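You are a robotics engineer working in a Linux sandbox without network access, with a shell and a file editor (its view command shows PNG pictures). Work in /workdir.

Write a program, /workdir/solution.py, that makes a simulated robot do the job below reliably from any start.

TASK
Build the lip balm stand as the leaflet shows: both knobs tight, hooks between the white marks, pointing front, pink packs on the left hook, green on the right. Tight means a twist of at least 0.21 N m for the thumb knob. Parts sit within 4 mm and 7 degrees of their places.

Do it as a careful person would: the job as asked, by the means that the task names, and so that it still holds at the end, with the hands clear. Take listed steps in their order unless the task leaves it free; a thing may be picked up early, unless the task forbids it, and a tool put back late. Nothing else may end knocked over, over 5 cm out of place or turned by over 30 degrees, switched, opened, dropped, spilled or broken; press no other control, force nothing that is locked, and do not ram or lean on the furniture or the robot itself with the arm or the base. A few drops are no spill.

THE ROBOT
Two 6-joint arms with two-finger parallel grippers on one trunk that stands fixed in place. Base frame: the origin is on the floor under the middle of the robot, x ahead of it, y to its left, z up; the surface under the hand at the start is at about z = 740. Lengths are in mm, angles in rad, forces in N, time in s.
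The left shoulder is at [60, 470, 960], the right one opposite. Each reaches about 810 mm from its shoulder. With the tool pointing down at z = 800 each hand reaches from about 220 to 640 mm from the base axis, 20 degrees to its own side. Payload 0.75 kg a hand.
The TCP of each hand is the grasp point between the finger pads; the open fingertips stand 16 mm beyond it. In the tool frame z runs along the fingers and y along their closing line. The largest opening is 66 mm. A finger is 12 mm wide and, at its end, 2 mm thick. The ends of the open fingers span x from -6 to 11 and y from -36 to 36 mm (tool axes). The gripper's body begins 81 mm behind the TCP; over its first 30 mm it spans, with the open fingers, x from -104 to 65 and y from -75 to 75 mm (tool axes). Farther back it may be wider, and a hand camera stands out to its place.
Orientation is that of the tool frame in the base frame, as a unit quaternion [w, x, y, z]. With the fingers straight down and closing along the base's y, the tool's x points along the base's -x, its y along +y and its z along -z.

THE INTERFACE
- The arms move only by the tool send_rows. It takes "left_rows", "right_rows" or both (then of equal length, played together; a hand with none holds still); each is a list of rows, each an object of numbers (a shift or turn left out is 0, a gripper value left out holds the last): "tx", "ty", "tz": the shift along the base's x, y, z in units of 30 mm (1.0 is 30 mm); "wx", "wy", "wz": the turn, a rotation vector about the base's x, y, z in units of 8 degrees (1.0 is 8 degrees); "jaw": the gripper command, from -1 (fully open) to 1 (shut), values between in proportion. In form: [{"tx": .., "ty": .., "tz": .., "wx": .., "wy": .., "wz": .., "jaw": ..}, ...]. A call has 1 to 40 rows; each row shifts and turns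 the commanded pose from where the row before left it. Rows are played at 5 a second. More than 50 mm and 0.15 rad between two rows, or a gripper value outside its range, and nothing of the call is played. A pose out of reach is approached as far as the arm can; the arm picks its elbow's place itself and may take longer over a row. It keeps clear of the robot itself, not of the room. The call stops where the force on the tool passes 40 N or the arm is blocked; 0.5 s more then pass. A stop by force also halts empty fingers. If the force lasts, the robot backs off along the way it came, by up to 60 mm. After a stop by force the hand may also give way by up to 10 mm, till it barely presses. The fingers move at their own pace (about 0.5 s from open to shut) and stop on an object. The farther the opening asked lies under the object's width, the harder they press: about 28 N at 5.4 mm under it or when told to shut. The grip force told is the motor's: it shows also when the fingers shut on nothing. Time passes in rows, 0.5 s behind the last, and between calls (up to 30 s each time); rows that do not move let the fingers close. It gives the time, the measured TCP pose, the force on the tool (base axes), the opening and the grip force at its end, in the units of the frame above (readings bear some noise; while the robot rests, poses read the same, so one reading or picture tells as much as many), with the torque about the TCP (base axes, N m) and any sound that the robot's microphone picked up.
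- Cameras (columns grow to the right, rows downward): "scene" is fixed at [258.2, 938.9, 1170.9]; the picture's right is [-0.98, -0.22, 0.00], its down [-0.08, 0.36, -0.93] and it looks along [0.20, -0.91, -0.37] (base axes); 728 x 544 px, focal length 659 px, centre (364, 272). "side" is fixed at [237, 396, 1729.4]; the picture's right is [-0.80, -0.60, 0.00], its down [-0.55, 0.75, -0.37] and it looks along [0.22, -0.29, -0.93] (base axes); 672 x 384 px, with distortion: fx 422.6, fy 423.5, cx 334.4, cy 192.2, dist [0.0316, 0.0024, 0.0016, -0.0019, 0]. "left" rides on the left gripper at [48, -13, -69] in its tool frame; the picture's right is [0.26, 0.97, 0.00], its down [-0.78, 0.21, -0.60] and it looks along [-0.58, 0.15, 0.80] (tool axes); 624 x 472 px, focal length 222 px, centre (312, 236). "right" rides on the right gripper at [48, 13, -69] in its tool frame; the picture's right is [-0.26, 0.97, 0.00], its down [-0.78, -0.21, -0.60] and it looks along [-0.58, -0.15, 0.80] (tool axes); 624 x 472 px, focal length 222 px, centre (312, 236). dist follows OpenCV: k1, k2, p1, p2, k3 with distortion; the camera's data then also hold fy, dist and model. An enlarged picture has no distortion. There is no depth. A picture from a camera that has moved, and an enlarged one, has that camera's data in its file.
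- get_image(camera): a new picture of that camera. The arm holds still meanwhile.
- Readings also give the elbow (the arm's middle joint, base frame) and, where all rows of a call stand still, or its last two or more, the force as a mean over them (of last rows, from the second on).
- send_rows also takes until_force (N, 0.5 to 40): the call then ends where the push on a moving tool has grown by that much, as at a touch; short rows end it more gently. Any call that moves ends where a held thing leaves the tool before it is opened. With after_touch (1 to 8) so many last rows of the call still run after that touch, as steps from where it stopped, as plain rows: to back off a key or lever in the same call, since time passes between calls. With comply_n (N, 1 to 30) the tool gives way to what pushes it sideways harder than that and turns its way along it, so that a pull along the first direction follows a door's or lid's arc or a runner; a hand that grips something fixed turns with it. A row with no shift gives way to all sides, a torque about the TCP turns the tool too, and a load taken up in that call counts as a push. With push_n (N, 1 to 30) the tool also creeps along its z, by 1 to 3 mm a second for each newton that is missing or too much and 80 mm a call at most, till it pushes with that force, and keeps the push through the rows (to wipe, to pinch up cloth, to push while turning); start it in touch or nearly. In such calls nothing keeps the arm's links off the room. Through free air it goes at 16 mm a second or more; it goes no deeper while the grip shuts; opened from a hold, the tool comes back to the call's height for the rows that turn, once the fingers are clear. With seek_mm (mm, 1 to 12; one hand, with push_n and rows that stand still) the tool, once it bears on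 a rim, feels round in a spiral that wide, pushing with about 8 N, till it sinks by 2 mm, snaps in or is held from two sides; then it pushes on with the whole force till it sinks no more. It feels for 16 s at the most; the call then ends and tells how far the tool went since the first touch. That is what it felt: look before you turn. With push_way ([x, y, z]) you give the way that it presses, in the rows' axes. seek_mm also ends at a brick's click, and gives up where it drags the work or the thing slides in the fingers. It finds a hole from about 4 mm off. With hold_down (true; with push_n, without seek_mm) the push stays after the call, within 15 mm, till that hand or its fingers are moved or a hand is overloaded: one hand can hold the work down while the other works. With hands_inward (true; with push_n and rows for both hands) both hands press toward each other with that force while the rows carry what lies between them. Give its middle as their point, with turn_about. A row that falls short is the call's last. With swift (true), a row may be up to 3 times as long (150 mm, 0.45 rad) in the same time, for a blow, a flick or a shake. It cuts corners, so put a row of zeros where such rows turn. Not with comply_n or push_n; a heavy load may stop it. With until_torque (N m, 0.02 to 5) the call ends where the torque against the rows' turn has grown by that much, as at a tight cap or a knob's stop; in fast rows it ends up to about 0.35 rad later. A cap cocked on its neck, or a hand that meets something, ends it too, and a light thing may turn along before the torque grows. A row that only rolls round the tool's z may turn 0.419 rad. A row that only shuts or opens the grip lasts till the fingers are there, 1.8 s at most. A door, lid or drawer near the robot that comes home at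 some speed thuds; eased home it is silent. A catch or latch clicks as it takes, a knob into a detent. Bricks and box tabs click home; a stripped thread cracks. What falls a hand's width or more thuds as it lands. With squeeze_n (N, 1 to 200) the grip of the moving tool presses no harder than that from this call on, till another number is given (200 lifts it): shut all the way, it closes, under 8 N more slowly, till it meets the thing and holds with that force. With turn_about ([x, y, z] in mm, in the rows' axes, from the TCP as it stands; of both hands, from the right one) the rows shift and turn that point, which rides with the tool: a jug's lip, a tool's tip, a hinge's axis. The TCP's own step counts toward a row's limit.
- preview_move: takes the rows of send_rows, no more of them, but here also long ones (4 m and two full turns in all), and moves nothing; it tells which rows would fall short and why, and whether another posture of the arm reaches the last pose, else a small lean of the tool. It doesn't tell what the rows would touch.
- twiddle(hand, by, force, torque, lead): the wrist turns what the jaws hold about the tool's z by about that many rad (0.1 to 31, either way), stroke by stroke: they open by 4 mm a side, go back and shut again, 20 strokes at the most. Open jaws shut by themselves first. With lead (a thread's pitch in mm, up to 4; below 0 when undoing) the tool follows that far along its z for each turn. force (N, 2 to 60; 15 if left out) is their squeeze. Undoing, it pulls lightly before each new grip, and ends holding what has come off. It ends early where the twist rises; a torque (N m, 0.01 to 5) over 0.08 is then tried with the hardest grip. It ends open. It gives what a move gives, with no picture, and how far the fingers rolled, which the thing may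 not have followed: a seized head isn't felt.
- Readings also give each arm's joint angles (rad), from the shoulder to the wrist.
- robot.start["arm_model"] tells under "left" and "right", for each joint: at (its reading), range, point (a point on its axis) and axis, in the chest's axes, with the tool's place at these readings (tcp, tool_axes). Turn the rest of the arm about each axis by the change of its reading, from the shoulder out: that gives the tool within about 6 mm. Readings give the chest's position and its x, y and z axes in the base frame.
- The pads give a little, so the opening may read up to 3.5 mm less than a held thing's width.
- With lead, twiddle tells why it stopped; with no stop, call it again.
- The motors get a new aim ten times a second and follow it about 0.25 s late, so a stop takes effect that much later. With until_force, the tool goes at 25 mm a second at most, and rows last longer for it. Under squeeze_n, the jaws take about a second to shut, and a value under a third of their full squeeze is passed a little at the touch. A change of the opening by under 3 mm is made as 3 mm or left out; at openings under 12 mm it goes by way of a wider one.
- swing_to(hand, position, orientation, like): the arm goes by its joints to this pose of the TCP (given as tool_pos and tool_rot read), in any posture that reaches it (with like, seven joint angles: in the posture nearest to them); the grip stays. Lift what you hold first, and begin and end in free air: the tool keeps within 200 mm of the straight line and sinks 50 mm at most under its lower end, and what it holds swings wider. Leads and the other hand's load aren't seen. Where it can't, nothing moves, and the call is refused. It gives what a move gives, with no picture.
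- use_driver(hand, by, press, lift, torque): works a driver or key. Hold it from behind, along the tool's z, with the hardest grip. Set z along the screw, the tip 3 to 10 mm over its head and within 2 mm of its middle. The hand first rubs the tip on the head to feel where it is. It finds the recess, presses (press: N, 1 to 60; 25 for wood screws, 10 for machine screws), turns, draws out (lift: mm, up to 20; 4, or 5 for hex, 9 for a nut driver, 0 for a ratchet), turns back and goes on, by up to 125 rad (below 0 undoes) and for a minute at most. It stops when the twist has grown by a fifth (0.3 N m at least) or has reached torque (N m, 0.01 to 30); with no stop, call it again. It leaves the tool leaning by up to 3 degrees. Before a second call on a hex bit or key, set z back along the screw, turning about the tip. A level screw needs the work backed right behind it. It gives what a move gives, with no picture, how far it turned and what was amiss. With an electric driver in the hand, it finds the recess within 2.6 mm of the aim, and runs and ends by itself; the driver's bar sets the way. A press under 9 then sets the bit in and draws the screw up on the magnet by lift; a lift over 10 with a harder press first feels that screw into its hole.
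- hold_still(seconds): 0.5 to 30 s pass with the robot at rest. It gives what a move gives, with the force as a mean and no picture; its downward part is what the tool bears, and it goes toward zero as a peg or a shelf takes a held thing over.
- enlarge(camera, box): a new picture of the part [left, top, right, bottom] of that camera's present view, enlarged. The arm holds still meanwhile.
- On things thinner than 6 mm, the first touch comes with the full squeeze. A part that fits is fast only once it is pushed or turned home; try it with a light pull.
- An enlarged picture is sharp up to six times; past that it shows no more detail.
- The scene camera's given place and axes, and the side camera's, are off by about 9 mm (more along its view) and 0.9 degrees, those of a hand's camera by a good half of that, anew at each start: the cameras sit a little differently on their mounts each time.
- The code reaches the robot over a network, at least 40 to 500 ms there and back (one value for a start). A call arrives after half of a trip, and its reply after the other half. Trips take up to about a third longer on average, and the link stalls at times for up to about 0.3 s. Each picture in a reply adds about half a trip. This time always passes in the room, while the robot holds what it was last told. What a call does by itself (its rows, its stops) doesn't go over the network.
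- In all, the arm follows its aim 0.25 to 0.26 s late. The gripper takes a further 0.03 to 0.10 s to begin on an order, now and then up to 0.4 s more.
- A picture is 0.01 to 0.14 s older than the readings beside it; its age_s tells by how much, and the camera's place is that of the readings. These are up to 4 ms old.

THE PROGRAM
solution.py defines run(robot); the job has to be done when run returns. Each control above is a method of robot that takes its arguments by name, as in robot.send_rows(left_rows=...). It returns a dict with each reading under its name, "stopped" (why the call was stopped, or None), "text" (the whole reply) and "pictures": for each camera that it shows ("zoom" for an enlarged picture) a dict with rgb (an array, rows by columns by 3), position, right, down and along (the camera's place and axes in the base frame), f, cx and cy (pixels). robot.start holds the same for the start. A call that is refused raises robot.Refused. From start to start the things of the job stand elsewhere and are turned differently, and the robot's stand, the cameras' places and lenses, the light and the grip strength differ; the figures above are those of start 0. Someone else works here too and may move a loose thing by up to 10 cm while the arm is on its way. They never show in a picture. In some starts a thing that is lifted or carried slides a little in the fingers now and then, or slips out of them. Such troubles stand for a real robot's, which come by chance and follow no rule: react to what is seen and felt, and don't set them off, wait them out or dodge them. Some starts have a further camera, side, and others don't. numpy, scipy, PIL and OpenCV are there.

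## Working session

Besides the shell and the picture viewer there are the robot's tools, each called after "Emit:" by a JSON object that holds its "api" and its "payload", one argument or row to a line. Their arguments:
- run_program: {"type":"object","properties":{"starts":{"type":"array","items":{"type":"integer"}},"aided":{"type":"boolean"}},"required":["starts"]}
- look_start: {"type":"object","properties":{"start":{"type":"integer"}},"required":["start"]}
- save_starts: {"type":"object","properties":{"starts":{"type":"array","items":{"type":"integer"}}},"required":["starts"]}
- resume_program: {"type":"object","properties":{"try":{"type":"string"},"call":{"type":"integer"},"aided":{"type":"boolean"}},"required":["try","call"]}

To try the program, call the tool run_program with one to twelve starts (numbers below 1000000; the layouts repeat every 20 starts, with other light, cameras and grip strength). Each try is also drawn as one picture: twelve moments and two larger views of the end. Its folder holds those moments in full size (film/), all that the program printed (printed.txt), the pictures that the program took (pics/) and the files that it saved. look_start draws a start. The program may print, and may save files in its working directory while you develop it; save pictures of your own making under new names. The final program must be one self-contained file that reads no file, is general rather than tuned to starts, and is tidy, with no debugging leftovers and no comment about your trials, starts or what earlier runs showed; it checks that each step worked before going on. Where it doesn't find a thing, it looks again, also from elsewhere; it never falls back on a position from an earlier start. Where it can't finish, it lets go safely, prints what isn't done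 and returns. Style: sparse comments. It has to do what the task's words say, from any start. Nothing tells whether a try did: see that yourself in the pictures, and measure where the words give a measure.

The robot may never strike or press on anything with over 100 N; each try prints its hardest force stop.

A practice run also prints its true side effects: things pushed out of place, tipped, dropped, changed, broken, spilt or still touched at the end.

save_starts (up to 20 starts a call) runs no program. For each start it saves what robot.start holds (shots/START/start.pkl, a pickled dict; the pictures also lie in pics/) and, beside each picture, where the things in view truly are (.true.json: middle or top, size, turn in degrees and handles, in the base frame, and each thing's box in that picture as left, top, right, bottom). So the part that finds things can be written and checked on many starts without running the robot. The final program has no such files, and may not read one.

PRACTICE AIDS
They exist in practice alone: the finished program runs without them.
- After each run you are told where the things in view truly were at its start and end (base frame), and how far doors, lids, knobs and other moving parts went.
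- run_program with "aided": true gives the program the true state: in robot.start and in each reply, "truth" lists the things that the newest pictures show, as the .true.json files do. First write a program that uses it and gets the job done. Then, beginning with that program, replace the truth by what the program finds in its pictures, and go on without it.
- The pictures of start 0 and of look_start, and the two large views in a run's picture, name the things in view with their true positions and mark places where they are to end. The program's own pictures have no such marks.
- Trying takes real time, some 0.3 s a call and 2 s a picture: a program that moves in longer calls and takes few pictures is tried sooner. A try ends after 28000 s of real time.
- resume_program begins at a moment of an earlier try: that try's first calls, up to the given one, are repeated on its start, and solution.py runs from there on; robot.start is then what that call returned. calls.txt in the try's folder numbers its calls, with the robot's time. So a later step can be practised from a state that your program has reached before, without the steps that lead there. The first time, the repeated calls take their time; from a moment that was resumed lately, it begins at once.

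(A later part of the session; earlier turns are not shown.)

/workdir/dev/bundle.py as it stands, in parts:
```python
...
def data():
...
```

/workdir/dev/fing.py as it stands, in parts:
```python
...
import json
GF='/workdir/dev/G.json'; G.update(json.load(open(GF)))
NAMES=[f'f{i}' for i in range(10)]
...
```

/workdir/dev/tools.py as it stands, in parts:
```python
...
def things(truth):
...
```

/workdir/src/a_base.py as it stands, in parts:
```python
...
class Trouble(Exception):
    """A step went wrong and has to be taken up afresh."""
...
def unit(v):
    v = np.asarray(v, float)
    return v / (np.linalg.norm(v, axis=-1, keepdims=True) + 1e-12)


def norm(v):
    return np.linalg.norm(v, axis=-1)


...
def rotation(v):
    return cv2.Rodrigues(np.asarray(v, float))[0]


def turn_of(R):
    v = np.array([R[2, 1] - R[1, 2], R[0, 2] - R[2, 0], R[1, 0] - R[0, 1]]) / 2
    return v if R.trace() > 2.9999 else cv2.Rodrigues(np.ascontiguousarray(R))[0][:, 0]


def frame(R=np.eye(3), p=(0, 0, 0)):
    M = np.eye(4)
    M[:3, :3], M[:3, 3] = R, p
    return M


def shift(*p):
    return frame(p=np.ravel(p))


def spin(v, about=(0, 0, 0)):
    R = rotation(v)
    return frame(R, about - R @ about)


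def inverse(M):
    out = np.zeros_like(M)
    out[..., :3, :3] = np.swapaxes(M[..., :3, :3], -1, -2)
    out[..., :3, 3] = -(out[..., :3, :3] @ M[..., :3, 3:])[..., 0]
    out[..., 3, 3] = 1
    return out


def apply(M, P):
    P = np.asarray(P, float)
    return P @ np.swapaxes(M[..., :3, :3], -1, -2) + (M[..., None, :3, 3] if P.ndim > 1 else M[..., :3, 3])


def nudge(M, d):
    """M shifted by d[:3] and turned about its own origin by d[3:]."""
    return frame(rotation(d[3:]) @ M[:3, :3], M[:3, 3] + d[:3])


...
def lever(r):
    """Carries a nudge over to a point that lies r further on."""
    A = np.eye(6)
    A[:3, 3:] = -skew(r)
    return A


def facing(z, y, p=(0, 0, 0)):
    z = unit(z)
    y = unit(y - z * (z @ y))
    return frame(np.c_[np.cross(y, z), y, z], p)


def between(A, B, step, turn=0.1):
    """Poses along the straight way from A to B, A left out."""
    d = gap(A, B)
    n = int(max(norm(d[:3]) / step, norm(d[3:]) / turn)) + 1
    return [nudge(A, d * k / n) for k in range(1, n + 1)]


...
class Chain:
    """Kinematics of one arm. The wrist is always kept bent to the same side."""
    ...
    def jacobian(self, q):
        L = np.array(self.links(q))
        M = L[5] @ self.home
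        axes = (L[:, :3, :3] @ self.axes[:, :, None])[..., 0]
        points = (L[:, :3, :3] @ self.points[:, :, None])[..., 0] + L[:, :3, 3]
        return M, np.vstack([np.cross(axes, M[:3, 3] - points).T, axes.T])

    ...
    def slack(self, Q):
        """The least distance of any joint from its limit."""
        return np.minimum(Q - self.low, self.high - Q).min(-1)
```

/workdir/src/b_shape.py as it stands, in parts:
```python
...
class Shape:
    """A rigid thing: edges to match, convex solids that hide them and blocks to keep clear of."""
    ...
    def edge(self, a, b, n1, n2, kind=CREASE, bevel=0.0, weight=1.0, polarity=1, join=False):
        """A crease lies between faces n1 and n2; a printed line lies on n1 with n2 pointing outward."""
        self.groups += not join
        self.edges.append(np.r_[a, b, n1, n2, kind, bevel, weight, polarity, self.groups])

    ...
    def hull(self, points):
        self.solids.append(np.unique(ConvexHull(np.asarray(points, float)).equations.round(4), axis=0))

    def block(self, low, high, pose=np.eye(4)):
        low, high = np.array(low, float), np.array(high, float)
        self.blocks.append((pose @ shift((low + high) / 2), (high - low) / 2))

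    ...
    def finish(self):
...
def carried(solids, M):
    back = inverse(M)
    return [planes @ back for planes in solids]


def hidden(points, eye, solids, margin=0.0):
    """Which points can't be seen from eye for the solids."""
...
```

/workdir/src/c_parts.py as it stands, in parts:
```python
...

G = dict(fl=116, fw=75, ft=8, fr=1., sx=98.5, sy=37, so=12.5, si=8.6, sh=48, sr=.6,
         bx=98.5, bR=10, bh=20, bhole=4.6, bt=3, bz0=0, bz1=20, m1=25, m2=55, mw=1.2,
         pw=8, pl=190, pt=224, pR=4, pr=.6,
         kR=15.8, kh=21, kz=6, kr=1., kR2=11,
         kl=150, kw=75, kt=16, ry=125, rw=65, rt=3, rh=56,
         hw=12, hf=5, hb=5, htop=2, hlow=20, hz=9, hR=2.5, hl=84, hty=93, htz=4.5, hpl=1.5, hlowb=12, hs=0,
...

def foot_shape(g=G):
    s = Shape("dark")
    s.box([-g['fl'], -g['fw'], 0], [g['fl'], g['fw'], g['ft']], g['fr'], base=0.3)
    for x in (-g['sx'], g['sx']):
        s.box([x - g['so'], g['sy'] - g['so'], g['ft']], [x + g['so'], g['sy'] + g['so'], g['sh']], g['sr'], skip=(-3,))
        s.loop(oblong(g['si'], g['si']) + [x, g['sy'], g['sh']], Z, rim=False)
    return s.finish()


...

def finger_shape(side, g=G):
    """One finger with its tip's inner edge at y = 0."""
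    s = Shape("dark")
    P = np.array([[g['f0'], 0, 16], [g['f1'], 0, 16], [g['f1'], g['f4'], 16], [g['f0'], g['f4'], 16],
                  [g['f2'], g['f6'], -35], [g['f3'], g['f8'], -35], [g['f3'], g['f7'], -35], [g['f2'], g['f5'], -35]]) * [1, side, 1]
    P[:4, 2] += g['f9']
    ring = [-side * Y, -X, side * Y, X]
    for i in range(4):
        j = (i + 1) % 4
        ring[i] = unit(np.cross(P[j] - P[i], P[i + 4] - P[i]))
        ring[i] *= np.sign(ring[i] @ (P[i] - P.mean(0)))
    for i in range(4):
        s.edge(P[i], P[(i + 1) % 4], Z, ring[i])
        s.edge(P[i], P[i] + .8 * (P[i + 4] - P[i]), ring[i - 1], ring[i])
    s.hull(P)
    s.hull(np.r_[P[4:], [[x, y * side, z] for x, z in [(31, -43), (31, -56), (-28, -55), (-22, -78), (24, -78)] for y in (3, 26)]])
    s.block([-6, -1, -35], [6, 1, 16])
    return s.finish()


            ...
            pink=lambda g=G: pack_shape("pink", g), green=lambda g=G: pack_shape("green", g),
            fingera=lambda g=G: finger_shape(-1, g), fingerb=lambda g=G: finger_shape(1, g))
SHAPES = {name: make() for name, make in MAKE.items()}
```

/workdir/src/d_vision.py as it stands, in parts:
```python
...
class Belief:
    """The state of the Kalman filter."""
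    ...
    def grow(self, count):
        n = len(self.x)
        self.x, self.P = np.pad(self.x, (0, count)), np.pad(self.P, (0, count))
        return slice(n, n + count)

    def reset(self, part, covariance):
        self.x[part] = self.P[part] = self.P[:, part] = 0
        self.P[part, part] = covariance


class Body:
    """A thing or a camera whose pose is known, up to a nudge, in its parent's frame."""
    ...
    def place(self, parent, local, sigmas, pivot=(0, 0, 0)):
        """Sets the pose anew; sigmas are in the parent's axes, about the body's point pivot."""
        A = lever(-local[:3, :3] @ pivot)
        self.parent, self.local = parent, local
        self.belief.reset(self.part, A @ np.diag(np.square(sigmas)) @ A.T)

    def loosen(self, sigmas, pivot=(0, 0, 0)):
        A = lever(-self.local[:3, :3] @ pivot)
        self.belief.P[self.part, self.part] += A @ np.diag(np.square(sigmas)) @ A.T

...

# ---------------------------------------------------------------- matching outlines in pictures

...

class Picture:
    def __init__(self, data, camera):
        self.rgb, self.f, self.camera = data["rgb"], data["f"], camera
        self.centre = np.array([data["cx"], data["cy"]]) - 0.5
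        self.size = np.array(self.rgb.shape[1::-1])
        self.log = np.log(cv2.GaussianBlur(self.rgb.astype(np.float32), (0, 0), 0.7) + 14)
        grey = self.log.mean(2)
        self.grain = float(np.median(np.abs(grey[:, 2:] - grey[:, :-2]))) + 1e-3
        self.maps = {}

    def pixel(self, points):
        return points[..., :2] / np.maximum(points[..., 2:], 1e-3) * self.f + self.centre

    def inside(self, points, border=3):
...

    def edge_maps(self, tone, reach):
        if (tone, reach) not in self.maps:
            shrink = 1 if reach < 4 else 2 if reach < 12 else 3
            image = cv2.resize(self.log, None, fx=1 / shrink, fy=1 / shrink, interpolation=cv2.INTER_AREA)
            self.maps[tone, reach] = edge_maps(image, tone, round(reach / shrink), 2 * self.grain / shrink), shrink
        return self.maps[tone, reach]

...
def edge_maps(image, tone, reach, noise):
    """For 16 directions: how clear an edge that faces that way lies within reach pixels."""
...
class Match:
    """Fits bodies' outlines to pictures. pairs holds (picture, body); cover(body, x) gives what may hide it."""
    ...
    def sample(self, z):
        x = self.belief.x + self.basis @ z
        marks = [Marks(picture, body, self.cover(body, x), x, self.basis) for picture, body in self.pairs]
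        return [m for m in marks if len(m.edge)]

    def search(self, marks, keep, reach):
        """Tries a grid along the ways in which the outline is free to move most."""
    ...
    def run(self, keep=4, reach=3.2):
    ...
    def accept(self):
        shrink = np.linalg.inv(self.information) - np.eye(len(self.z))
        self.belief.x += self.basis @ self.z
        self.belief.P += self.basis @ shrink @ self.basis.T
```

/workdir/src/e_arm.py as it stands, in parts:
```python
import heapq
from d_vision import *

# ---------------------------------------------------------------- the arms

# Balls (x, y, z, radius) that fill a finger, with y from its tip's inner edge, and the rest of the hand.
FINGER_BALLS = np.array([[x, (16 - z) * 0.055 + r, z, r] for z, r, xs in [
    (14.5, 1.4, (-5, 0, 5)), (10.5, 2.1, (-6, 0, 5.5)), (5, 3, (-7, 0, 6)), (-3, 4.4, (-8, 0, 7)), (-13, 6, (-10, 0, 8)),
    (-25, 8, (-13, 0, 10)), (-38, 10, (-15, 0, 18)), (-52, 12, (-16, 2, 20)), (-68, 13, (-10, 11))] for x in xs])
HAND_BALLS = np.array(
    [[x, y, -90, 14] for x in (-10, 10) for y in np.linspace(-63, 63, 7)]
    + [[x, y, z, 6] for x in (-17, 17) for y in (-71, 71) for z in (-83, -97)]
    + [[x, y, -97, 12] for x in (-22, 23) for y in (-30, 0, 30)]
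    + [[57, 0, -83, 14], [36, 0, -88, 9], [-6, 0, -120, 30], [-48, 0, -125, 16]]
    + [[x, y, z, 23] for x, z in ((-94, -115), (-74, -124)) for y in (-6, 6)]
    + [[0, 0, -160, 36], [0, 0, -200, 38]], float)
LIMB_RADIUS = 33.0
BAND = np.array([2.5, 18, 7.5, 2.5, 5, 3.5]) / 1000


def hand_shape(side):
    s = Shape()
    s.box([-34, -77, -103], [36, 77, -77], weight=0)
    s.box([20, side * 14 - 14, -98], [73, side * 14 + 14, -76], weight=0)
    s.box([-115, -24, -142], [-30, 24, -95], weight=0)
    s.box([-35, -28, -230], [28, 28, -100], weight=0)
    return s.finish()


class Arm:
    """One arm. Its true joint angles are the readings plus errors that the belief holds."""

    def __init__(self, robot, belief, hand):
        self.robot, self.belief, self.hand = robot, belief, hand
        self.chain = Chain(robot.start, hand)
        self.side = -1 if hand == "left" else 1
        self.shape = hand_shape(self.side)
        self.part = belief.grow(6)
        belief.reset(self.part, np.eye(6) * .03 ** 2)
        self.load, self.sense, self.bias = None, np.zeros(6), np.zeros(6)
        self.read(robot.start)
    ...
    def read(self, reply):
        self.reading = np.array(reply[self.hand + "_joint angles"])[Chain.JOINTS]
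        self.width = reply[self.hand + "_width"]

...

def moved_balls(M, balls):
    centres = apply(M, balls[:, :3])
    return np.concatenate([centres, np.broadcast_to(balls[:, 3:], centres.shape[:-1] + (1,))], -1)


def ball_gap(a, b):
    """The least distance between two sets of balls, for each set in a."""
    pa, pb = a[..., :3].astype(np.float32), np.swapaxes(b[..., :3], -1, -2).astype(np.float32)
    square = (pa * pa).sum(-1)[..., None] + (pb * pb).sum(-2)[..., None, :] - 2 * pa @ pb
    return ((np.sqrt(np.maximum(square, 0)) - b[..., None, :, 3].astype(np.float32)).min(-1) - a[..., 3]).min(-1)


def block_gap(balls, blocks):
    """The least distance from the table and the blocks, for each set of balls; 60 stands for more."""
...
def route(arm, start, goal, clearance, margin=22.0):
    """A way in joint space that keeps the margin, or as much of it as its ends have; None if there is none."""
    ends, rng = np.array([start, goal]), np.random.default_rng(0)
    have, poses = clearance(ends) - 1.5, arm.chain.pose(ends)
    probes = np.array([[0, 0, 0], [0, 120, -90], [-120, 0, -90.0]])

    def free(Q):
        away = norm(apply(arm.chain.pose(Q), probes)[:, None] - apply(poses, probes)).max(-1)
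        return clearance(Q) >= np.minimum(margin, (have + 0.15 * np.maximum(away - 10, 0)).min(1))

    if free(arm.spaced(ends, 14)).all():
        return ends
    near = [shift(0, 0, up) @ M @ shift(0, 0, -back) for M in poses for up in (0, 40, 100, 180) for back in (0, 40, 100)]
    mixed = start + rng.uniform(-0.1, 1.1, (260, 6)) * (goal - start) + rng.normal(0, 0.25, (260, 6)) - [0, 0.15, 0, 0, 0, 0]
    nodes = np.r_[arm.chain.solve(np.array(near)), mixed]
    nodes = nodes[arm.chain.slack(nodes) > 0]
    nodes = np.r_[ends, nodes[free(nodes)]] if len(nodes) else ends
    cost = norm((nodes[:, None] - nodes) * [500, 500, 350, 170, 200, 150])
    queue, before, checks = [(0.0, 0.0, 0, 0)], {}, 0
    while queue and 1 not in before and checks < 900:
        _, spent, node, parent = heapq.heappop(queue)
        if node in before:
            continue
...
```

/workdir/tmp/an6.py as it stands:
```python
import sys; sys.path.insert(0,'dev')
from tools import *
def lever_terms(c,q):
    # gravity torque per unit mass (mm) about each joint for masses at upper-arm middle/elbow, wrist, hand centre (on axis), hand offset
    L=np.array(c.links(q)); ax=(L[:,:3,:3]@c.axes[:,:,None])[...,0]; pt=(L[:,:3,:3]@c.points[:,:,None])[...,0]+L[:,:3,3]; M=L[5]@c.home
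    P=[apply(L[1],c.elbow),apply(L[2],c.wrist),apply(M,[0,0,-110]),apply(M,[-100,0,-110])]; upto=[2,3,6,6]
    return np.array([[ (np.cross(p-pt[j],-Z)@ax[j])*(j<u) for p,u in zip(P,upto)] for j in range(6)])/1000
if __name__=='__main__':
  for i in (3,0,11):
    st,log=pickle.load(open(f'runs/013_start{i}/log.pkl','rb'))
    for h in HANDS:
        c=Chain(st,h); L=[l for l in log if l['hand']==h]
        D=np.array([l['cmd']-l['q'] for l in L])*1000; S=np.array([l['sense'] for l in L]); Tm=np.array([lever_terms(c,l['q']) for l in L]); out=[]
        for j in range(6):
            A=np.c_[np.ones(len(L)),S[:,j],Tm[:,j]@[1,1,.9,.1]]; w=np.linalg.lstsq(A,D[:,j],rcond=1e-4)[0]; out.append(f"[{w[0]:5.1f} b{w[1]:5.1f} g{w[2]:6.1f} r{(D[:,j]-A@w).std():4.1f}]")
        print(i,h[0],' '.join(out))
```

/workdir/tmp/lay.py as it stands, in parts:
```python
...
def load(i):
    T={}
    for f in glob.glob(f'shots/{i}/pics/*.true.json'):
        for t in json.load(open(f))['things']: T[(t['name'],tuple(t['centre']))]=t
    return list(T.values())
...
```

View /workdir/tmp/a.png

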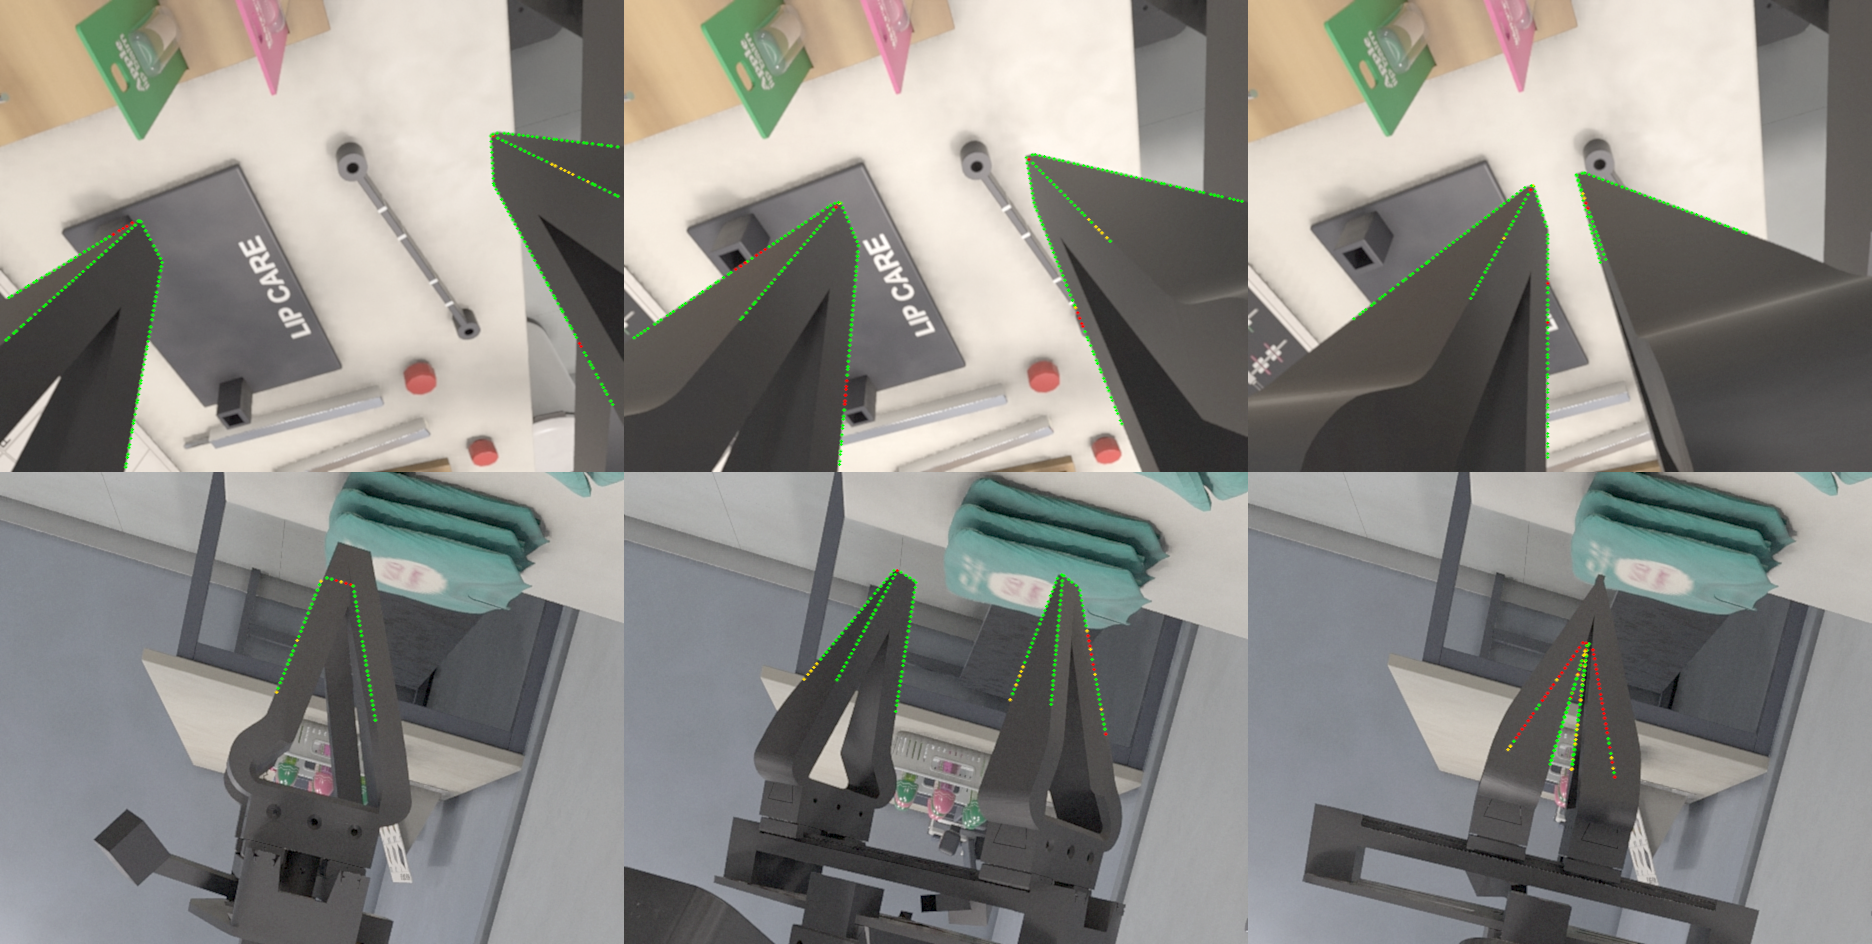

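```bash
cd /workdir; export OMP_NUM_THREADS=1
grep -n "hold_still" -A22 runs/013_start3/talk.txt | sed -n 1,32p | cut -c1-200; cat > tmp/t1.py <<'E'
import sys; sys.path.insert(0,'/workdir/dev'); sys.path.insert(0,'/workdir/tmp')
from tools import *
from an6 import lever_terms
import re
for i in (3,0,11):
    st,log=pickle.load(open(f'runs/013_start{i}/log.pkl','rb')); T=[t for t in open(f'runs/013_start{i}/talk.txt').read().split('## ') if re.match(r'\d+ hold_still',t)]
    for h in HANDS:
        c=Chain(st,h); rows=[]
        for l,t in zip(log,T):
            if l['hand']!=h or np.abs(l['cmd']-l['q'])[:3].max()>.06: continue
            g=lambda k:np.array(eval(re.search(h+'_'+k+r': (\[.*?\])',t).group(1)))
            J=c.jacobian(l['q'])[1]; tau=J.T@np.r_[g('mean force')/1000,g('torque')]
            rows.append((tau,(l['cmd']-l['q'])*1000,lever_terms(c,l['q'])@[.55,.55,.85,.08]*9.81))
        tau,d,gr=map(np.array,zip(*rows)); out=[]
        for j in range(6):
            A=np.c_[d[:,j],gr[:,j],np.ones(len(d))]; w=np.linalg.lstsq(A,tau[:,j],rcond=1e-5)[0]; out.append(f'[kp{-w[0]*1000:5.0f} g{w[1]:5.2f} c{w[2]:5.2f} r{(tau[:,j]-A@w).std():.2f}/{tau[:,j].std():.2f}]')
        print(i,h[0],*out)
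E
python3 tmp/t1.py
```

```text
grep: runs/013_start3/talk.txt: No such file or directory
Traceback (most recent call last):
  File "/workdir/tmp/t1.py", line 6, in <module>
    st,log=pickle.load(open(f'runs/013_start{i}/log.pkl','rb')); T=[t for t in open(f'runs/013_start{i}/talk.txt').read().split('## ') if re.match(r'\d+ hold_still',t)]
                                                                               ~~~~^^^^^^^^^^^^^^^^^^^^^^^^^^^^^^^
FileNotFoundError: [Errno 2] No such file or directory: 'runs/013_start3/talk.txt'
```

```bash
cd /workdir; export OMP_NUM_THREADS=1; ls runs/014_start0 | head; grep -n "hold_still" -A22 runs/014_start0/talk.txt | sed -n 1,30p | cut -c1-220; sed -i "s/for i in (3,0,11):/for i in (0,):/; s/013_start/014_start/g; s/for h in HANDS:/for h in HANDS[:1]:/" tmp/t1.py; python3 tmp/t1.py; python3 -c "
import pickle
st=pickle.load(open('shots/0/start.pkl','rb')); print(st.keys()); print(st['arm_model']['left'])"
```

```text
calls.txt
film
film.png
log.pkl
pics
printed.txt
solution.py
talk.txt
66:## 5 hold_still {'seconds': 0.5}
67-time: 8.8
68-left_tool_pos: [463.7, 227.2, 1043.6]
69-left_tool_rot: [0.015, 0.723, -0.676, 0.143]
70-left_ft_force: [-10.2, 4.6, -3.5]
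71-left_mean force: [-10.16, 5.73, -3.2]
72-left_torque: [0.17, 0.24, -0.07]
73-left_width: 65.9
74-left_finger_force: 0.1
75-left_joint angles: [0.499, 0.197, 0.0, 1.398, 0.103, 1.274, 2.121]
76-left_elbow: [163.0, 414.1, 1242.0]
77-right_tool_pos: [279.5, -332.0, 1136.4]
78-right_tool_rot: [-0.001, 0.001, 1.0, 0.005]
79-right_ft_force: [6.4, 4.3, 3.2]
80-right_mean force: [6.58, 4.98, 3.58]
81-right_torque: [0.11, -0.26, 0.0]
82-right_width: 65.9
83-right_finger_force: 0.1
84-right_joint angles: [0.553, -0.304, 0.0, 1.632, 0.01, 1.81, 0.557]
85-right_elbow: [31.8, -487.0, 1264.1]
86-chest position: [0.0, -0.0, 959.9]
87-chest axes: [[1.0, 0.0, 0.0], [0.0, 1.0, 0.0], [0.0, 0.0, 1.0]]
88-## 6 enlarge {'camera': 'left', 'box': [171, 11, 463, 232]}
--
113:## 9 hold_still {'seconds': 0.5}
114-time: 17.7
115-left_tool_pos: [447.3, 200.1, 948.9]
116-left_tool_rot: [0.036, 0.964, 0.216, 0.15]
117-left_ft_force: [0.8, 1.0, 5.0]
118-left_mean force: [0.91, -0.13, 4.76]
0 l [kp  -12 g 0.00 c-0.25 r1.08/1.08] [kp  -15 g 0.04 c 0.09 r1.21/1.26] [kp  123 g 6.50 c-26.83 r1.92/3.46] [kp   -4 g-0.06 c 0.02 r0.20/0.20] [kp  -85 g 4.54 c 1.66 r1.69/2.53] [kp   -2 g 0.43 c-0.01 r0.04/0.04]
dict_keys(['stopped', 'text', 'time', 'left_tool_pos', 'left_tool_rot', 'left_ft_force', 'left_torque', 'left_width', 'left_finger_force', 'left_joint angles', 'left_elbow', 'right_tool_pos', 'right_tool_rot', 'right_ft_force', 'right_torque', 'right_width', 'right_finger_force', 'right_joint angles', 'right_elbow', 'chest position', 'chest axes', 'pictures', 'arm_model'])
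{'at': [0.71541, 0.1789, 0.0, 1.60972, 0.0, 1.3638, 0.71436], 'range': [[-3.05433, 3.05433], [-1.81514, 1.22173], [0.0, 0.0], [0.03491, 3.10669], [-3.05433, 3.05433], [-1.8326, 2.19911], [-3.05433, 3.05433]], 'point': [[60.0, 470.0, -48.0], [60.0, 470.0, 0.0], [60.0, 470.0, 0.0], [144.5, 396.6, 284.6], [291.9, 268.5, 241.4], [365.6, 204.4, 219.8], [364.8, 205.2, 115.1]], 'axis': [[0.0, 0.0, -1.0], [0.6559, 0.7549, 0.0], [0.0, 0.0, 0.0], [0.6559, 0.7549, 0.0], [-0.737, 0.6404, 0.2159], [0.6559, 0.7549, -0.0001], [0.0081, -0.0069, 0.9999]], 'slides': [False, False, False, False, False, False, False], 'tcp': [364.1, 205.8, 20.1], 'tool_axes': [[-1.0, 0.0002, 0.0073], [0.0002, 1.0, 0.0069], [-0.0073, 0.0069, -0.9999]]}
```

```bash
cd /workdir; export OMP_NUM_THREADS=1; python3 - <<'E'
import json,re
s=open('src/c_parts.py').read()
g=json.load(open('dev/G.json'))
g.update(ft=10,fr=3.4,sx=98,sy=30,bx=98,bz0=0.2,bz1=20,m1=27,m2=57,kt=16,ry=120,rw=70,rt=3,oz=102.1)
a=s.index('G = dict('); b=s.index('def foot_shape')
s=s[:a]+'G = dict('+', '.join(f'{k}={round(v,2)}' for k,v in g.items())+')\n\n\n'+s[b:]
a=s.index('def finger_shape'); b=s.index('MAKE = ')
s=s[:a]+'''def finger_shape(side):
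    """One finger with its tip's inner edge at y = 0."""
    s = Shape("dark")
    P = np.array([[8.6, 0, 16], [-1.3, 0, 16], [-1.3, 1.5, 16], [8.6, 1.5, 16],
                  [18.7, 4.9, -35], [-18.8, 4.7, -35], [-18.8, 23.5, -35], [18.7, 24.3, -35]]) * [1, side, 1]
    faces = unit(np.cross(np.roll(P[:4], -1, 0) - P[:4], P[4:] - P[:4]))
    faces *= np.sign((faces * (P[:4] - P.mean(0))).sum(1))[:, None]
    for i in range(4):
        s.edge(P[i], P[(i + 1) % 4], Z, faces[i])
        s.edge(P[i], P[i] + 0.8 * (P[i + 4] - P[i]), faces[i - 1], faces[i])
    s.hull(P)
    root = [[x, y * side, z] for x, z in [(28, -42), (29, -54), (-26, -56), (-20, -78), (21, -78)] for y in (6, 28)]
    s.hull(np.r_[P[4:], root])
    s.block([-6, -1, -35], [6, 1, 16])
    return s.finish()


'''+s[b:].replace('finger_shape(-1, g)','finger_shape(-1)').replace('finger_shape(1, g)','finger_shape(1)')
open('src/c_parts.py','w').write(s)

s=open('src/d_vision.py').read()
s=s.replace('''class Picture:
    def __init__(self, data, camera):
        self.rgb, self.f, self.camera = data["rgb"], data["f"], camera
        self.centre = np.array([data["cx"], data["cy"]]) - 0.5
        self.size = np.array(self.rgb.shape[1::-1])
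        self.log =''','''class Lens:
    """How a camera maps points to pixels."""

    def __init__(self, camera, f, centre, size):
        self.camera, self.f, self.centre, self.size = camera, f, centre, size

    def pixel(self, points):
        return points[..., :2] / np.maximum(points[..., 2:], 1e-3) * self.f + self.centre

    def inside(self, points, border=3):
        x = self.pixel(points)
        return (points[..., 2] > 15) & (x > border).all(-1) & (x < self.size - 1 - border).all(-1)

    def framing(self, points, margin):
        """The box that holds these points and margin mm round them, and the lens of its enlargement."""
        points = apply(inverse(self.camera.pose), points)
        x, scale = self.pixel(points), self.f / max(points[:, 2].mean(), 30)
        low, high = (np.clip(v, 0, self.size) for v in (x.min(0) - margin * scale, x.max(0) + margin * scale))
        share = min(1, max(*((high - low) / self.size), 1 / 6, 0.15 * scale))
        half = share * self.size / 2
        low = np.clip((low + high) / 2 - half, 0, self.size - 2 * half)
        return np.r_[low, low + 2 * half].round(), Lens(self.camera, self.f / share, (self.centre - low) / share, self.size)


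class Picture(Lens):
    def __init__(self, data, camera):
        self.rgb = data["rgb"]
        super().__init__(camera, data["f"], np.array([data["cx"], data["cy"]]) - 0.5, np.array(self.rgb.shape[1::-1]))
        self.log =''')
a=s.index('        self.maps = {}\n')+len('        self.maps = {}\n'); b=s.index('    def edge_maps(self')
s=s[:a]+'\n'+s[b:]
s=s.replace('''# ---------------------------------------------------------------- matching outlines''','''class Camera(Body):
    def __init__(self, belief, start, name, arm=None):
        super().__init__(belief)
        data, self.name = start["pictures"][name], name
        pose = frame(rotation(turn_of(np.c_[data["right"], data["down"], data["along"]])), data["position"])
        if arm:
            self.place(arm, inverse(arm.pose) @ pose, [4.5] * 3 + [0.006] * 3)
        else:
            self.place(None, pose, [8, 12, 8] + [0.012] * 3)
        self.lens = Lens(self, data["f"], np.array([data["cx"], data["cy"]]) - 0.5, np.array(data["rgb"].shape[1::-1]))


# ---------------------------------------------------------------- matching outlines''')
open('src/d_vision.py','w').write(s)

s=open('src/e_arm.py').read()
tail=s[s.index('def moved_balls'):]
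head='''import heapq
from d_vision import *

# ---------------------------------------------------------------- the arms

# Balls (x, y, z, radius) that fill a finger, with y from its tip's inner edge, and the rest of the hand.
FINGER_BALLS = np.array([[x, (16 - z) * 0.094 + r, z, r] for z, r, xs in [
    (15, 1.1, (-0.5, 3.6, 7.8)), (11, 1.8, (-1.3, 3.3, 7.9)), (5.5, 2.8, (-2.2, 3, 8)), (-2, 4.1, (-3.5, 2.3, 8.2)),
    (-12, 5.9, (-5, 1.6, 8.4)), (-24, 8, (-7, 8.6)), (-38, 11, (-9, 14)), (-52, 12.5, (-13, 2, 17)), (-68, 13, (-9, 10))]
    for x in xs])
HAND_BALLS = np.array(
    [[x, y, -90, 14] for x in (-10, 10) for y in np.linspace(-63, 63, 7)]
    + [[x, y, z, 6] for x in (-17, 17) for y in (-71, 71) for z in (-83, -97)]
    + [[x, y, -97, 12] for x in (-22, 23) for y in (-30, 0, 30)]
    + [[57, 0, -83, 16], [36, 0, -88, 9], [-6, 0, -120, 30], [-48, 0, -125, 16]]
    + [[x, y, z, 23] for x, z in ((-94, -115), (-74, -124)) for y in (-6, 6)]
    + [[0, 0, -160, 36], [0, 0, -200, 38]], float) + [0, 0, 0, 4]
LIMB_RADIUS = 42.0
PAD = np.array([3.4, 0, 11])
# For each joint: the lead that overcomes its friction, its give per N m, its sag per N m of weight and its play.
BAND = np.array([2, 18, 6, 2.5, 3.5, 3]) / 1000
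GIVE = np.array([23, 3.8, 4.4, 12.8, 27, 96]) / 1000
SAG = np.array([0, -2.7, -1.9, -8, -6.5, 0]) / 1000
PLAY = np.array([0.8, 0.8, 1.2, 2, 2, 2]) / 1000


def hand_shape(side):
    s = Shape()
    s.box([-34, -77, -103], [36, 77, -77], weight=0)
    s.box([52, side * 14 - 14, -98], [73, side * 14 + 14, -76], weight=0)
    s.box([-115, -24, -142], [-30, 24, -95], weight=0)
    s.box([-35, -28, -230], [28, 28, -100], weight=0)
    return s.finish()


class Arm:
    """One arm. Postures are joint readings; the belief holds how its base and joints truly differ from them."""

    def __init__(self, world, hand):
        self.world, self.belief, self.hand = world, world.belief, hand
        start = world.robot.start
        self.chain, self.side = Chain(start, hand), -1 if hand == "left" else 1
        self.shape = hand_shape(self.side)
        self.base = Body(self.belief)
        self.base.place(None, shift(self.chain.shoulder), [7, 5, 1.5, 0.003, 0.003, 0.005])
        self.offsets, self.play = self.belief.grow(6), self.belief.grow(6)
        self.belief.reset(self.offsets, np.diag(np.square([0.008, 0.006, 0.008, 0.04, 0.04, 0.04])))
        self.q = np.full(6, 99.0)
        self.read(start)
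        self.camera = Camera(self.belief, start, hand, self)
        self.load, self.sense, self.bias, self.band = None, np.zeros(6), np.zeros(6), BAND.copy()
        self.aim = self.chain.pose(self.q + self.sag(self.q))

    def read(self, reply):
        last, self.q = self.q, np.array(reply[self.hand + "_joint angles"])[Chain.JOINTS]
        self.width = reply[self.hand + "_width"]
        kept = np.exp(-np.abs(self.q - last).max() / 0.6)
        self.belief.x[self.play] *= kept
        self.belief.P[self.play] *= kept
        self.belief.P[:, self.play] *= kept
        self.belief.P[self.play, self.play] += np.diag(PLAY ** 2 * (1 - kept ** 2))

    def errors(self, x=None):
        x = self.belief.x if x is None else x
        return nudge(self.base.local, x[self.base.part]) @ inverse(self.base.local), x[self.offsets] + x[self.play]

    def state(self, x):
        base, offsets = self.errors(x)
        M, by_joint = self.chain.jacobian(self.q + offsets)
        J = np.zeros((6, len(x)))
        J[:, self.base.part] = lever(M[:3, 3] - self.chain.shoulder)
        J[:, self.offsets] = J[:, self.play] = by_joint
        return base @ M, J

    def pose_at(self, Q, x=None):
        base, offsets = self.errors(x)
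        return base @ self.chain.pose(Q + offsets)

    @property
    def pose(self):
        return self.pose_at(self.q)

    def solve(self, M):
        base, offsets = self.errors()
        return self.chain.solve(inverse(base) @ M) - offsets

    def hand_balls(self, width):
        fingers = [FINGER_BALLS * [1, s, 1, 1] + [0, s * width / 2, 0, 0] for s in (-1, 1)]
        body = HAND_BALLS.copy()
        body[body[:, 0] > 30, 1] = 14 * self.side
        return np.concatenate(fingers + [body])

    def limbs(self, Q):
        """Shoulder, elbow and wrist."""
        base, offsets = self.errors()
        links = self.chain.links(Q + offsets, 3)
        elbow, wrist = apply(base @ links[1], self.chain.elbow), apply(base @ links[2], self.chain.wrist)
        return self.chain.shoulder + 0 * elbow, elbow, wrist

    def limb_balls(self, Q):
        shoulder, elbow, wrist = (p[..., None, :] for p in self.limbs(Q))
        t = np.linspace(0.16, 1, 7)[:, None]
        limb = np.concatenate([wrist + t * (elbow - wrist), elbow + t * (shoulder - elbow)], -2)
        return np.concatenate([limb, np.full(limb.shape[:-1] + (1,), LIMB_RADIUS)], -1)

    def solids(self, x):
        """What of this arm may hide things from a camera."""
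        M, joints = self.pose_at(self.q, x), self.limbs(self.q)
        out = carried(self.shape.solids, M)
        for s, name in ((-1, "fingera"), (1, "fingerb")):
            out += carried(SHAPES[name].solids, M @ shift(0, s * self.width / 2, 0))
        for a, b in zip(joints, joints[1:]):
            planes = np.c_[np.r_[np.eye(3), -np.eye(3)], [-32, -32, -norm(b - a) - 25, -32, -32, -25]]
            out += carried([planes], facing(b - a, np.cross(Z, b - a), a))
        return out

    def sag(self, q):
        """How far the command has to lie beyond the joints for them to bear the arm's weight."""
        links = np.array(self.chain.links(q))
        axes = (links[:, :3, :3] @ self.chain.axes[:, :, None])[..., 0]
        points = (links[:, :3, :3] @ self.chain.points[:, :, None])[..., 0] + links[:, :3, 3]
        masses = [(5.4, points[2], 2), (5.4, points[4], 3), (9.1, apply(links[5] @ self.chain.home, [-9, 0, -110]), 6)]
        return SAG * sum(weight * (np.cross(p - points, -Z) * axes).sum(1) * (np.arange(6) < joints) / 1000
                         for weight, p, joints in masses)

    def send(self, aims, width=None, **options):
        rows = []
        for aim in aims:
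            for step in between(self.aim, aim, 49, 0.148):
                d = gap(self.aim, step) / np.repeat([30, 8 * DEG], 3)
                rows.append(dict(zip(("tx", "ty", "tz", "wx", "wy", "wz"), map(float, d))))
                self.aim = step
        if width is not None:
            rows = [dict(row, jaw=float(1 - np.clip(width, 0, 66) / 33)) for row in rows]
        for k in range(0, len(rows), 40):
            reply = self.world.call("send_rows", **{self.hand + "_rows": rows[k:k + 40]}, **options)
            if reply["stopped"] or "out of reach" in reply["text"]:
                self.resume()
                return False
        return True

    def resume(self):
        """After a stop the robot takes the measured pose for its command."""
        self.aim, self.sense, self.bias = self.chain.pose(self.q), np.zeros(6), np.zeros(6)

    def lead(self, q):
        return q + self.sag(q) + self.bias + self.band * self.sense

    def drive(self, path, width=None, **options):
        """Goes through these postures, leading each joint by its friction."""
        aims, last = [], self.q
        for q in path:
            moving = np.abs(q - last) > 0.001
            self.sense, last = np.where(moving, np.sign(q - last), self.sense), np.where(moving, q, last)
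            aims.append(self.chain.pose(self.lead(q)))
        return self.send(aims, width, **options)

    def line(self, M, step=8.0, **options):
        path = self.solve(np.array(between(self.pose, M, step, step / 200)))
        if self.chain.slack(path).min() < -0.05 or np.abs(np.diff(np.r_[[self.q], path], axis=0)).max() > 0.5:
            raise Trouble("the straight way is out of reach")
        return self.drive(path, **options)

    def settle(self, M, point=PAD, tolerance=0.7, rounds=5):
        """Brings the hand to M in free air, judged at this point of the tool's frame."""
        for _ in range(rounds):
            miss, q = gap(self.pose @ shift(point), M @ shift(point)), self.solve(M)
            if norm(miss[:3]) < tolerance and norm(miss[3:]) < tolerance / 100:
                break
            before = self.sense
            self.drive([q, q])
            error, turned = np.clip(q - self.q, -0.03, 0.03), self.sense * before < 0
            self.band = np.clip(self.band + 0.3 * turned * self.sense * error, 0.4 * BAND, 2 * BAND)
            self.bias += np.where(turned, 0.4, 0.7) * error
        return norm(apply(self.pose, point) - apply(M, point))

    def grip(self, width, **options):
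        self.send([self.aim] * 3, width, **options)

    def spaced(self, corners, step):
        """Postures along straight joint moves through corners, at most step mm of the hand's way apart."""
        out = [corners[0]]
        for a, b in zip(corners, corners[1:]):
            M = self.chain.pose(np.linspace(a, b, 9))
            way = max(max(norm(d[:3]), 300 * norm(d[3:])) for d in map(gap, M, M[1:]))
            out += list(np.linspace(a, b, int(8 * way / step) + 2)[1:])
        return np.array(out)

    def paced(self, corners, clearance):
        """One posture for each row: slow at the corners and near things, fast in the open."""
        path = []
        for ends in zip(corners, corners[1:]):
            Q = self.spaced(ends, 5)
            k, last = 0, len(Q) - 1
            speed = np.clip(0.15 * clearance(Q) + 1, 1.5, 6 if self.load else 8.5)
            speed[[0, -1]] = 1.5
            away = np.abs(np.arange(len(Q)) - np.arange(len(Q))[:, None])
            speed = np.sqrt(speed ** 2 + 4 * away).min(1)
            while k < last:
                k = min(last, k + speed[int(k)])
                path.append(Q[0] + (Q[-1] - Q[0]) * k / last)
        return path


'''
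tail=tail.replace('arm.chain.pose(','arm.pose_at(').replace('arm.chain.solve(','arm.solve(')
open('src/e_arm.py','w').write(head+tail)
E
cat > src/f_world.py <<'E'
from e_arm import *

# ---------------------------------------------------------------- the world and looking at it

LYING = np.array([1, 1, 0.05, 0.0004, 0.0004, 0.015])
IN_HAND = np.array([1.5, 0.5, 1.5, 0.025, 0.05, 0.025])
SLIP = np.array([2.5, 0.2, 2.5, 0.008, 0.08, 0.008])


class World:
    def __init__(self, robot):
        self.robot, self.belief, self.things = robot, Belief(), []
        self.arms = [Arm(self, hand) for hand in HANDS]
        self.scene = Camera(self.belief, robot.start, "scene")
        self.room = [(shift(0, 0, TABLE), np.array([170, 800, 90]))]
        self.random = np.random.default_rng(0)

    def call(self, name, **arguments):
        reply = getattr(self.robot, name)(**arguments)
        if "left_joint angles" in reply:
            for arm in self.arms:
                arm.read(reply)
        return reply

    def other(self, arm):
        return self.arms[arm is self.arms[0]]

    def add(self, kind, parent, local, sigmas):
        body = Body(self.belief, kind)
        body.place(parent, local, sigmas)
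        self.things.append(body)
        return body

    def all(self, *kinds):
        return [body for body in self.things if body.kind in kinds]

    # ---- keeping clear

    def blocks(self, skip=()):
        out = list(self.room)
        for body in self.things:
            if body not in skip and body.parent not in self.arms:
                M = body.pose
                out += [(M @ pose, half) for pose, half in body.shape.blocks]
        return out

    def load_balls(self, arm):
        return moved_balls(arm.load.seat, arm.load.shape.balls) if arm.load else np.zeros((0, 4))

    def clearance(self, arm, width, skip=(), alone=False, load=True):
        """A function that tells how much room the arm has in postures Q."""
        blocks, other = self.blocks(skip), self.other(arm)
        hand = np.r_[arm.hand_balls(width), self.load_balls(arm)[:None if load else 0]]
        far = hand[(hand[:, 2] > -140) & ((np.arange(len(hand)) % 3 == 0) | (hand[:, 3] > 9))]
        others = np.r_[moved_balls(other.pose, other.hand_balls(other.width)), other.limb_balls(other.q)]
        if other.load and other.load not in skip:
            others = np.r_[others, moved_balls(other.pose, self.load_balls(other))]

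        def room(Q):
            M, limb = arm.pose_at(Q), arm.limb_balls(Q)
            balls = np.concatenate([moved_balls(M, hand), limb[:, :-2]], 1)
            least = np.minimum(block_gap(balls, blocks), ball_gap(moved_balls(M, far), limb[:, 1:]) + 30)
            return least if alone else np.minimum(least, ball_gap(balls, others) - 4)
        return room

    def travel(self, arm, goal, width=None):
        """Takes the arm to a posture by a free way; the other arm makes room if it has to."""
        for attempt in range(4):
            room = self.clearance(arm, max(arm.width, width or 0))
            alone = self.clearance(arm, max(arm.width, width or 0), alone=True)(goal[None])[0]
            way = room(goal[None])[0] >= min(alone, 12) - 1 or attempt
            way = route(arm, arm.q, goal, room, 28 if attempt < 2 else 14) if way else None
            if way is None:
                if attempt == 0 and not self.parked(self.other(arm)):
                    self.park(self.other(arm))
                continue
            if arm.load:
                arm.load.loosen(SLIP, apply(inverse(arm.load.seat), PAD))
            if not arm.drive(arm.paced(way, room), width):
                raise Trouble("the %s arm was stopped on its way" % arm.hand)
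            arm.bias += 0.4 * np.clip(goal - arm.q, -0.02, 0.02)
            return
        raise Trouble("no free way for the %s arm" % arm.hand)

    def rest(self, arm):
        return arm.solve(facing(-Z, Y, [270, -arm.side * 350, 1090]))

    def parked(self, arm):
        return np.abs(arm.q - self.rest(arm)).max() < 0.15

    def park(self, arm):
        room = self.clearance(arm, arm.width)
        way = route(arm, arm.q, self.rest(arm), room, 28)
        way = route(arm, arm.q, self.rest(arm), room, 8) if way is None else way
        if way is None or not arm.drive(arm.paced(way, room)):
            raise Trouble("the %s arm can't withdraw" % arm.hand)

    # ---- looking

    def cover(self, body, x):
        out = [solid for arm in self.arms for solid in arm.solids(x)]
        for thing in self.things:
            if thing is not body:
                out += carried(thing.shape.solids, thing.state(x)[0] if thing.parent else nudge(thing.local, x[thing.part]))
        return out

    def snap(self, camera, points=None, margin=15.0):
        if points is not None:
            box, lens = camera.lens.framing(points, margin)
            if lens.f > 1.1 * camera.lens.f:
                return Picture(self.call("enlarge", camera=camera.name, box=[int(v) for v in box])["pictures"]["zoom"], camera)
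        return Picture(self.call("get_image", camera=camera.name)["pictures"][camera.name], camera)

    def fit(self, picture, *bodies, least=0.4):
        """Matches the bodies in the picture: True if they are there, False if not, None if it can't show."""
        match = Match(self.belief, [(picture, body) for body in bodies], self.cover).run()
        if match.count < 14:
            return None
        if match.quality >= least:
            match.accept()
        return match.quality >= least

    def look(self, camera, bodies, points, margin=15.0):
        picture, seen = self.snap(camera, points, margin), {}
        for body in bodies:
            seen[body] = self.fit(picture, body)
            if seen[body] is False and body.parent in self.arms:
                kept = self.belief.P.copy()
                body.loosen(2.5 * SLIP, apply(inverse(body.seat), PAD))
                seen[body] = self.fit(picture, body)
                self.belief.P = self.belief.P if seen[body] else kept
        return seen

    def gauge_fingers(self, arm):
        """Finds where the hand's camera sits from the fingers that it sees."""
        for width in (36, 64):
            arm.grip(width)
            picture = self.snap(arm.camera, apply(arm.pose, [[0, -width / 2, 10], [0, width / 2, 10], [0, 0, -15]]), 22)
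            for finger, side in zip(self.fingers, (-1, 1)):
                finger.place(arm, shift(0, side * arm.width / 2, 0), [0.2, 0.4, 0.2, 0.001, 0.001, 0.001])
            match = Match(self.belief, [(picture, finger) for finger in self.fingers], lambda body, x: []).run()
            if match.quality > 0.5:
                match.accept()

    def doubt(self, a, b, point, tolerances):
        """The derivative by the state of how a lies against b at point, in units of the tolerances."""
        (A, Ja), (B, Jb) = a.state(self.belief.x), b.state(self.belief.x)
        return (lever(point - A[:3, 3]) @ Ja - lever(point - B[:3, 3]) @ Jb) / np.array(tolerances)[:, None]

    def promise(self, lens, bodies, J):
        """The doubt that a picture through this lens would leave."""
        match = Match(self.belief, [(lens, body) for body in bodies], self.cover)
        information = np.eye(len(match.z))
        for m in match.sample(match.z):
            if len(m.edge) >= 14:
                information += (m.across.T * (0.4 * m.credit / m.sigma ** 2)) @ m.across
        gain = J @ match.basis
        return np.trace(J @ self.belief.P @ J.T - gain @ (np.eye(len(match.z)) - np.linalg.inv(information)) @ gain.T)

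    def viewpoints(self, arm, points, tried, count=14, steep=(0.05, 1.2)):
        """Free postures from which the arm's camera sees most of these points."""
        n, centre = 1500, points.mean(0)
        azimuth, rise = self.random.uniform(0, 2 * np.pi, n), self.random.uniform(*steep, n)
        ways = np.c_[np.cos(azimuth) * np.cos(rise), np.sin(azimuth) * np.cos(rise), np.sin(rise)]
        near = max(170, 1.5 * norm(points - centre).max())
        distance = self.random.uniform(near, near + 230, n)
        eyes = centre + ways * distance[:, None]
        down = unit(np.cross(ways, self.random.normal(size=(n, 3))))
        C = np.tile(np.eye(4), (n, 1, 1))
        C[:, :3] = np.stack([np.cross(down, -ways), down, -ways, eyes], -1)
        Q = arm.solve(C @ spin(-0.4 * X) @ inverse(arm.camera.seat))
        fresh = np.min([1 - ways @ unit(eye - centre) for eye in tried] + [np.ones(n)], 0) > 0.04
        order = np.flatnonzero((arm.chain.slack(Q) > 0.12) & fresh)[:160]
        order = order[self.clearance(arm, arm.width)(Q[order]) > 25] if len(order) else order
        solids = self.other(arm).solids(self.belief.x) + [s for b in self.all("rack") for s in carried(b.shape.solids, b.pose)]
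        cost = [hidden(points, eyes[k], solids).mean() + distance[k] / 900 + np.abs(Q[k] - arm.q).max() / 12 for k in order]
        chosen = []
        for k in order[np.argsort(cost)]:
            if len(chosen) < count and all(ways[k] @ ways[j] < 0.96 for j in chosen):
                chosen.append(k)
        return Q[chosen]

    def best_view(self, arm, bodies, points, J, tried, **options):
        now, scores = arm.q, []
        candidates = self.viewpoints(arm, points, tried, **options)
        for arm.q in candidates:
            left = self.promise(arm.camera.lens.framing(points, 15)[1], bodies, J)
            scores.append(np.log(left) + 0.08 * np.abs(arm.q - now).max())
        arm.q = now
        return candidates[np.argmin(scores)] if scores else None

    def survey(self, a, b, points, tolerances, watcher, moves=3, also=()):
        """Looks, and moves the watcher to look again, till it is known how a lies against b. Tells whether a was seen."""
        bodies = [body for body in (*also, b, a) if body not in self.arms]
        cameras, tried, votes = [self.scene] + [arm.camera for arm in self.arms], [], []
        for move in range(moves + 1):
            while cameras:
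                J = self.doubt(a, b, points.mean(0), tolerances)
                now = np.trace(J @ self.belief.P @ J.T)
                left = [self.promise(camera.lens.framing(points, 15)[1], bodies, J) for camera in cameras]
                if any(votes) and (now < 1 or min(left) > 0.93 * now):
                    break
                camera = cameras.pop(int(np.argmin(left)))
                votes.append(self.look(camera, bodies, points)[a])
                tried.append(camera.pose[:3, 3])
            J = self.doubt(a, b, points.mean(0), tolerances)
            if move == moves or any(votes) and np.trace(J @ self.belief.P @ J.T) < 1 or votes.count(False) >= 4:
                break
            goal = self.best_view(watcher, bodies, points, J, tried)
            if goal is None:
                break
            self.travel(watcher, goal)
            cameras = [watcher.camera]
        return any(votes)
E
python3 - <<'E'
s=open('/workdir/src/f_world.py').read()
s=s.replace('''        self.room = [''','''        self.fingers = [Body(self.belief, kind) for kind in ("fingera", "fingerb")]
        self.room = [''')
open('/workdir/src/f_world.py','w').write(s)
E
cd src; python3 -c "import f_world"
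```

```text
(no output)
```

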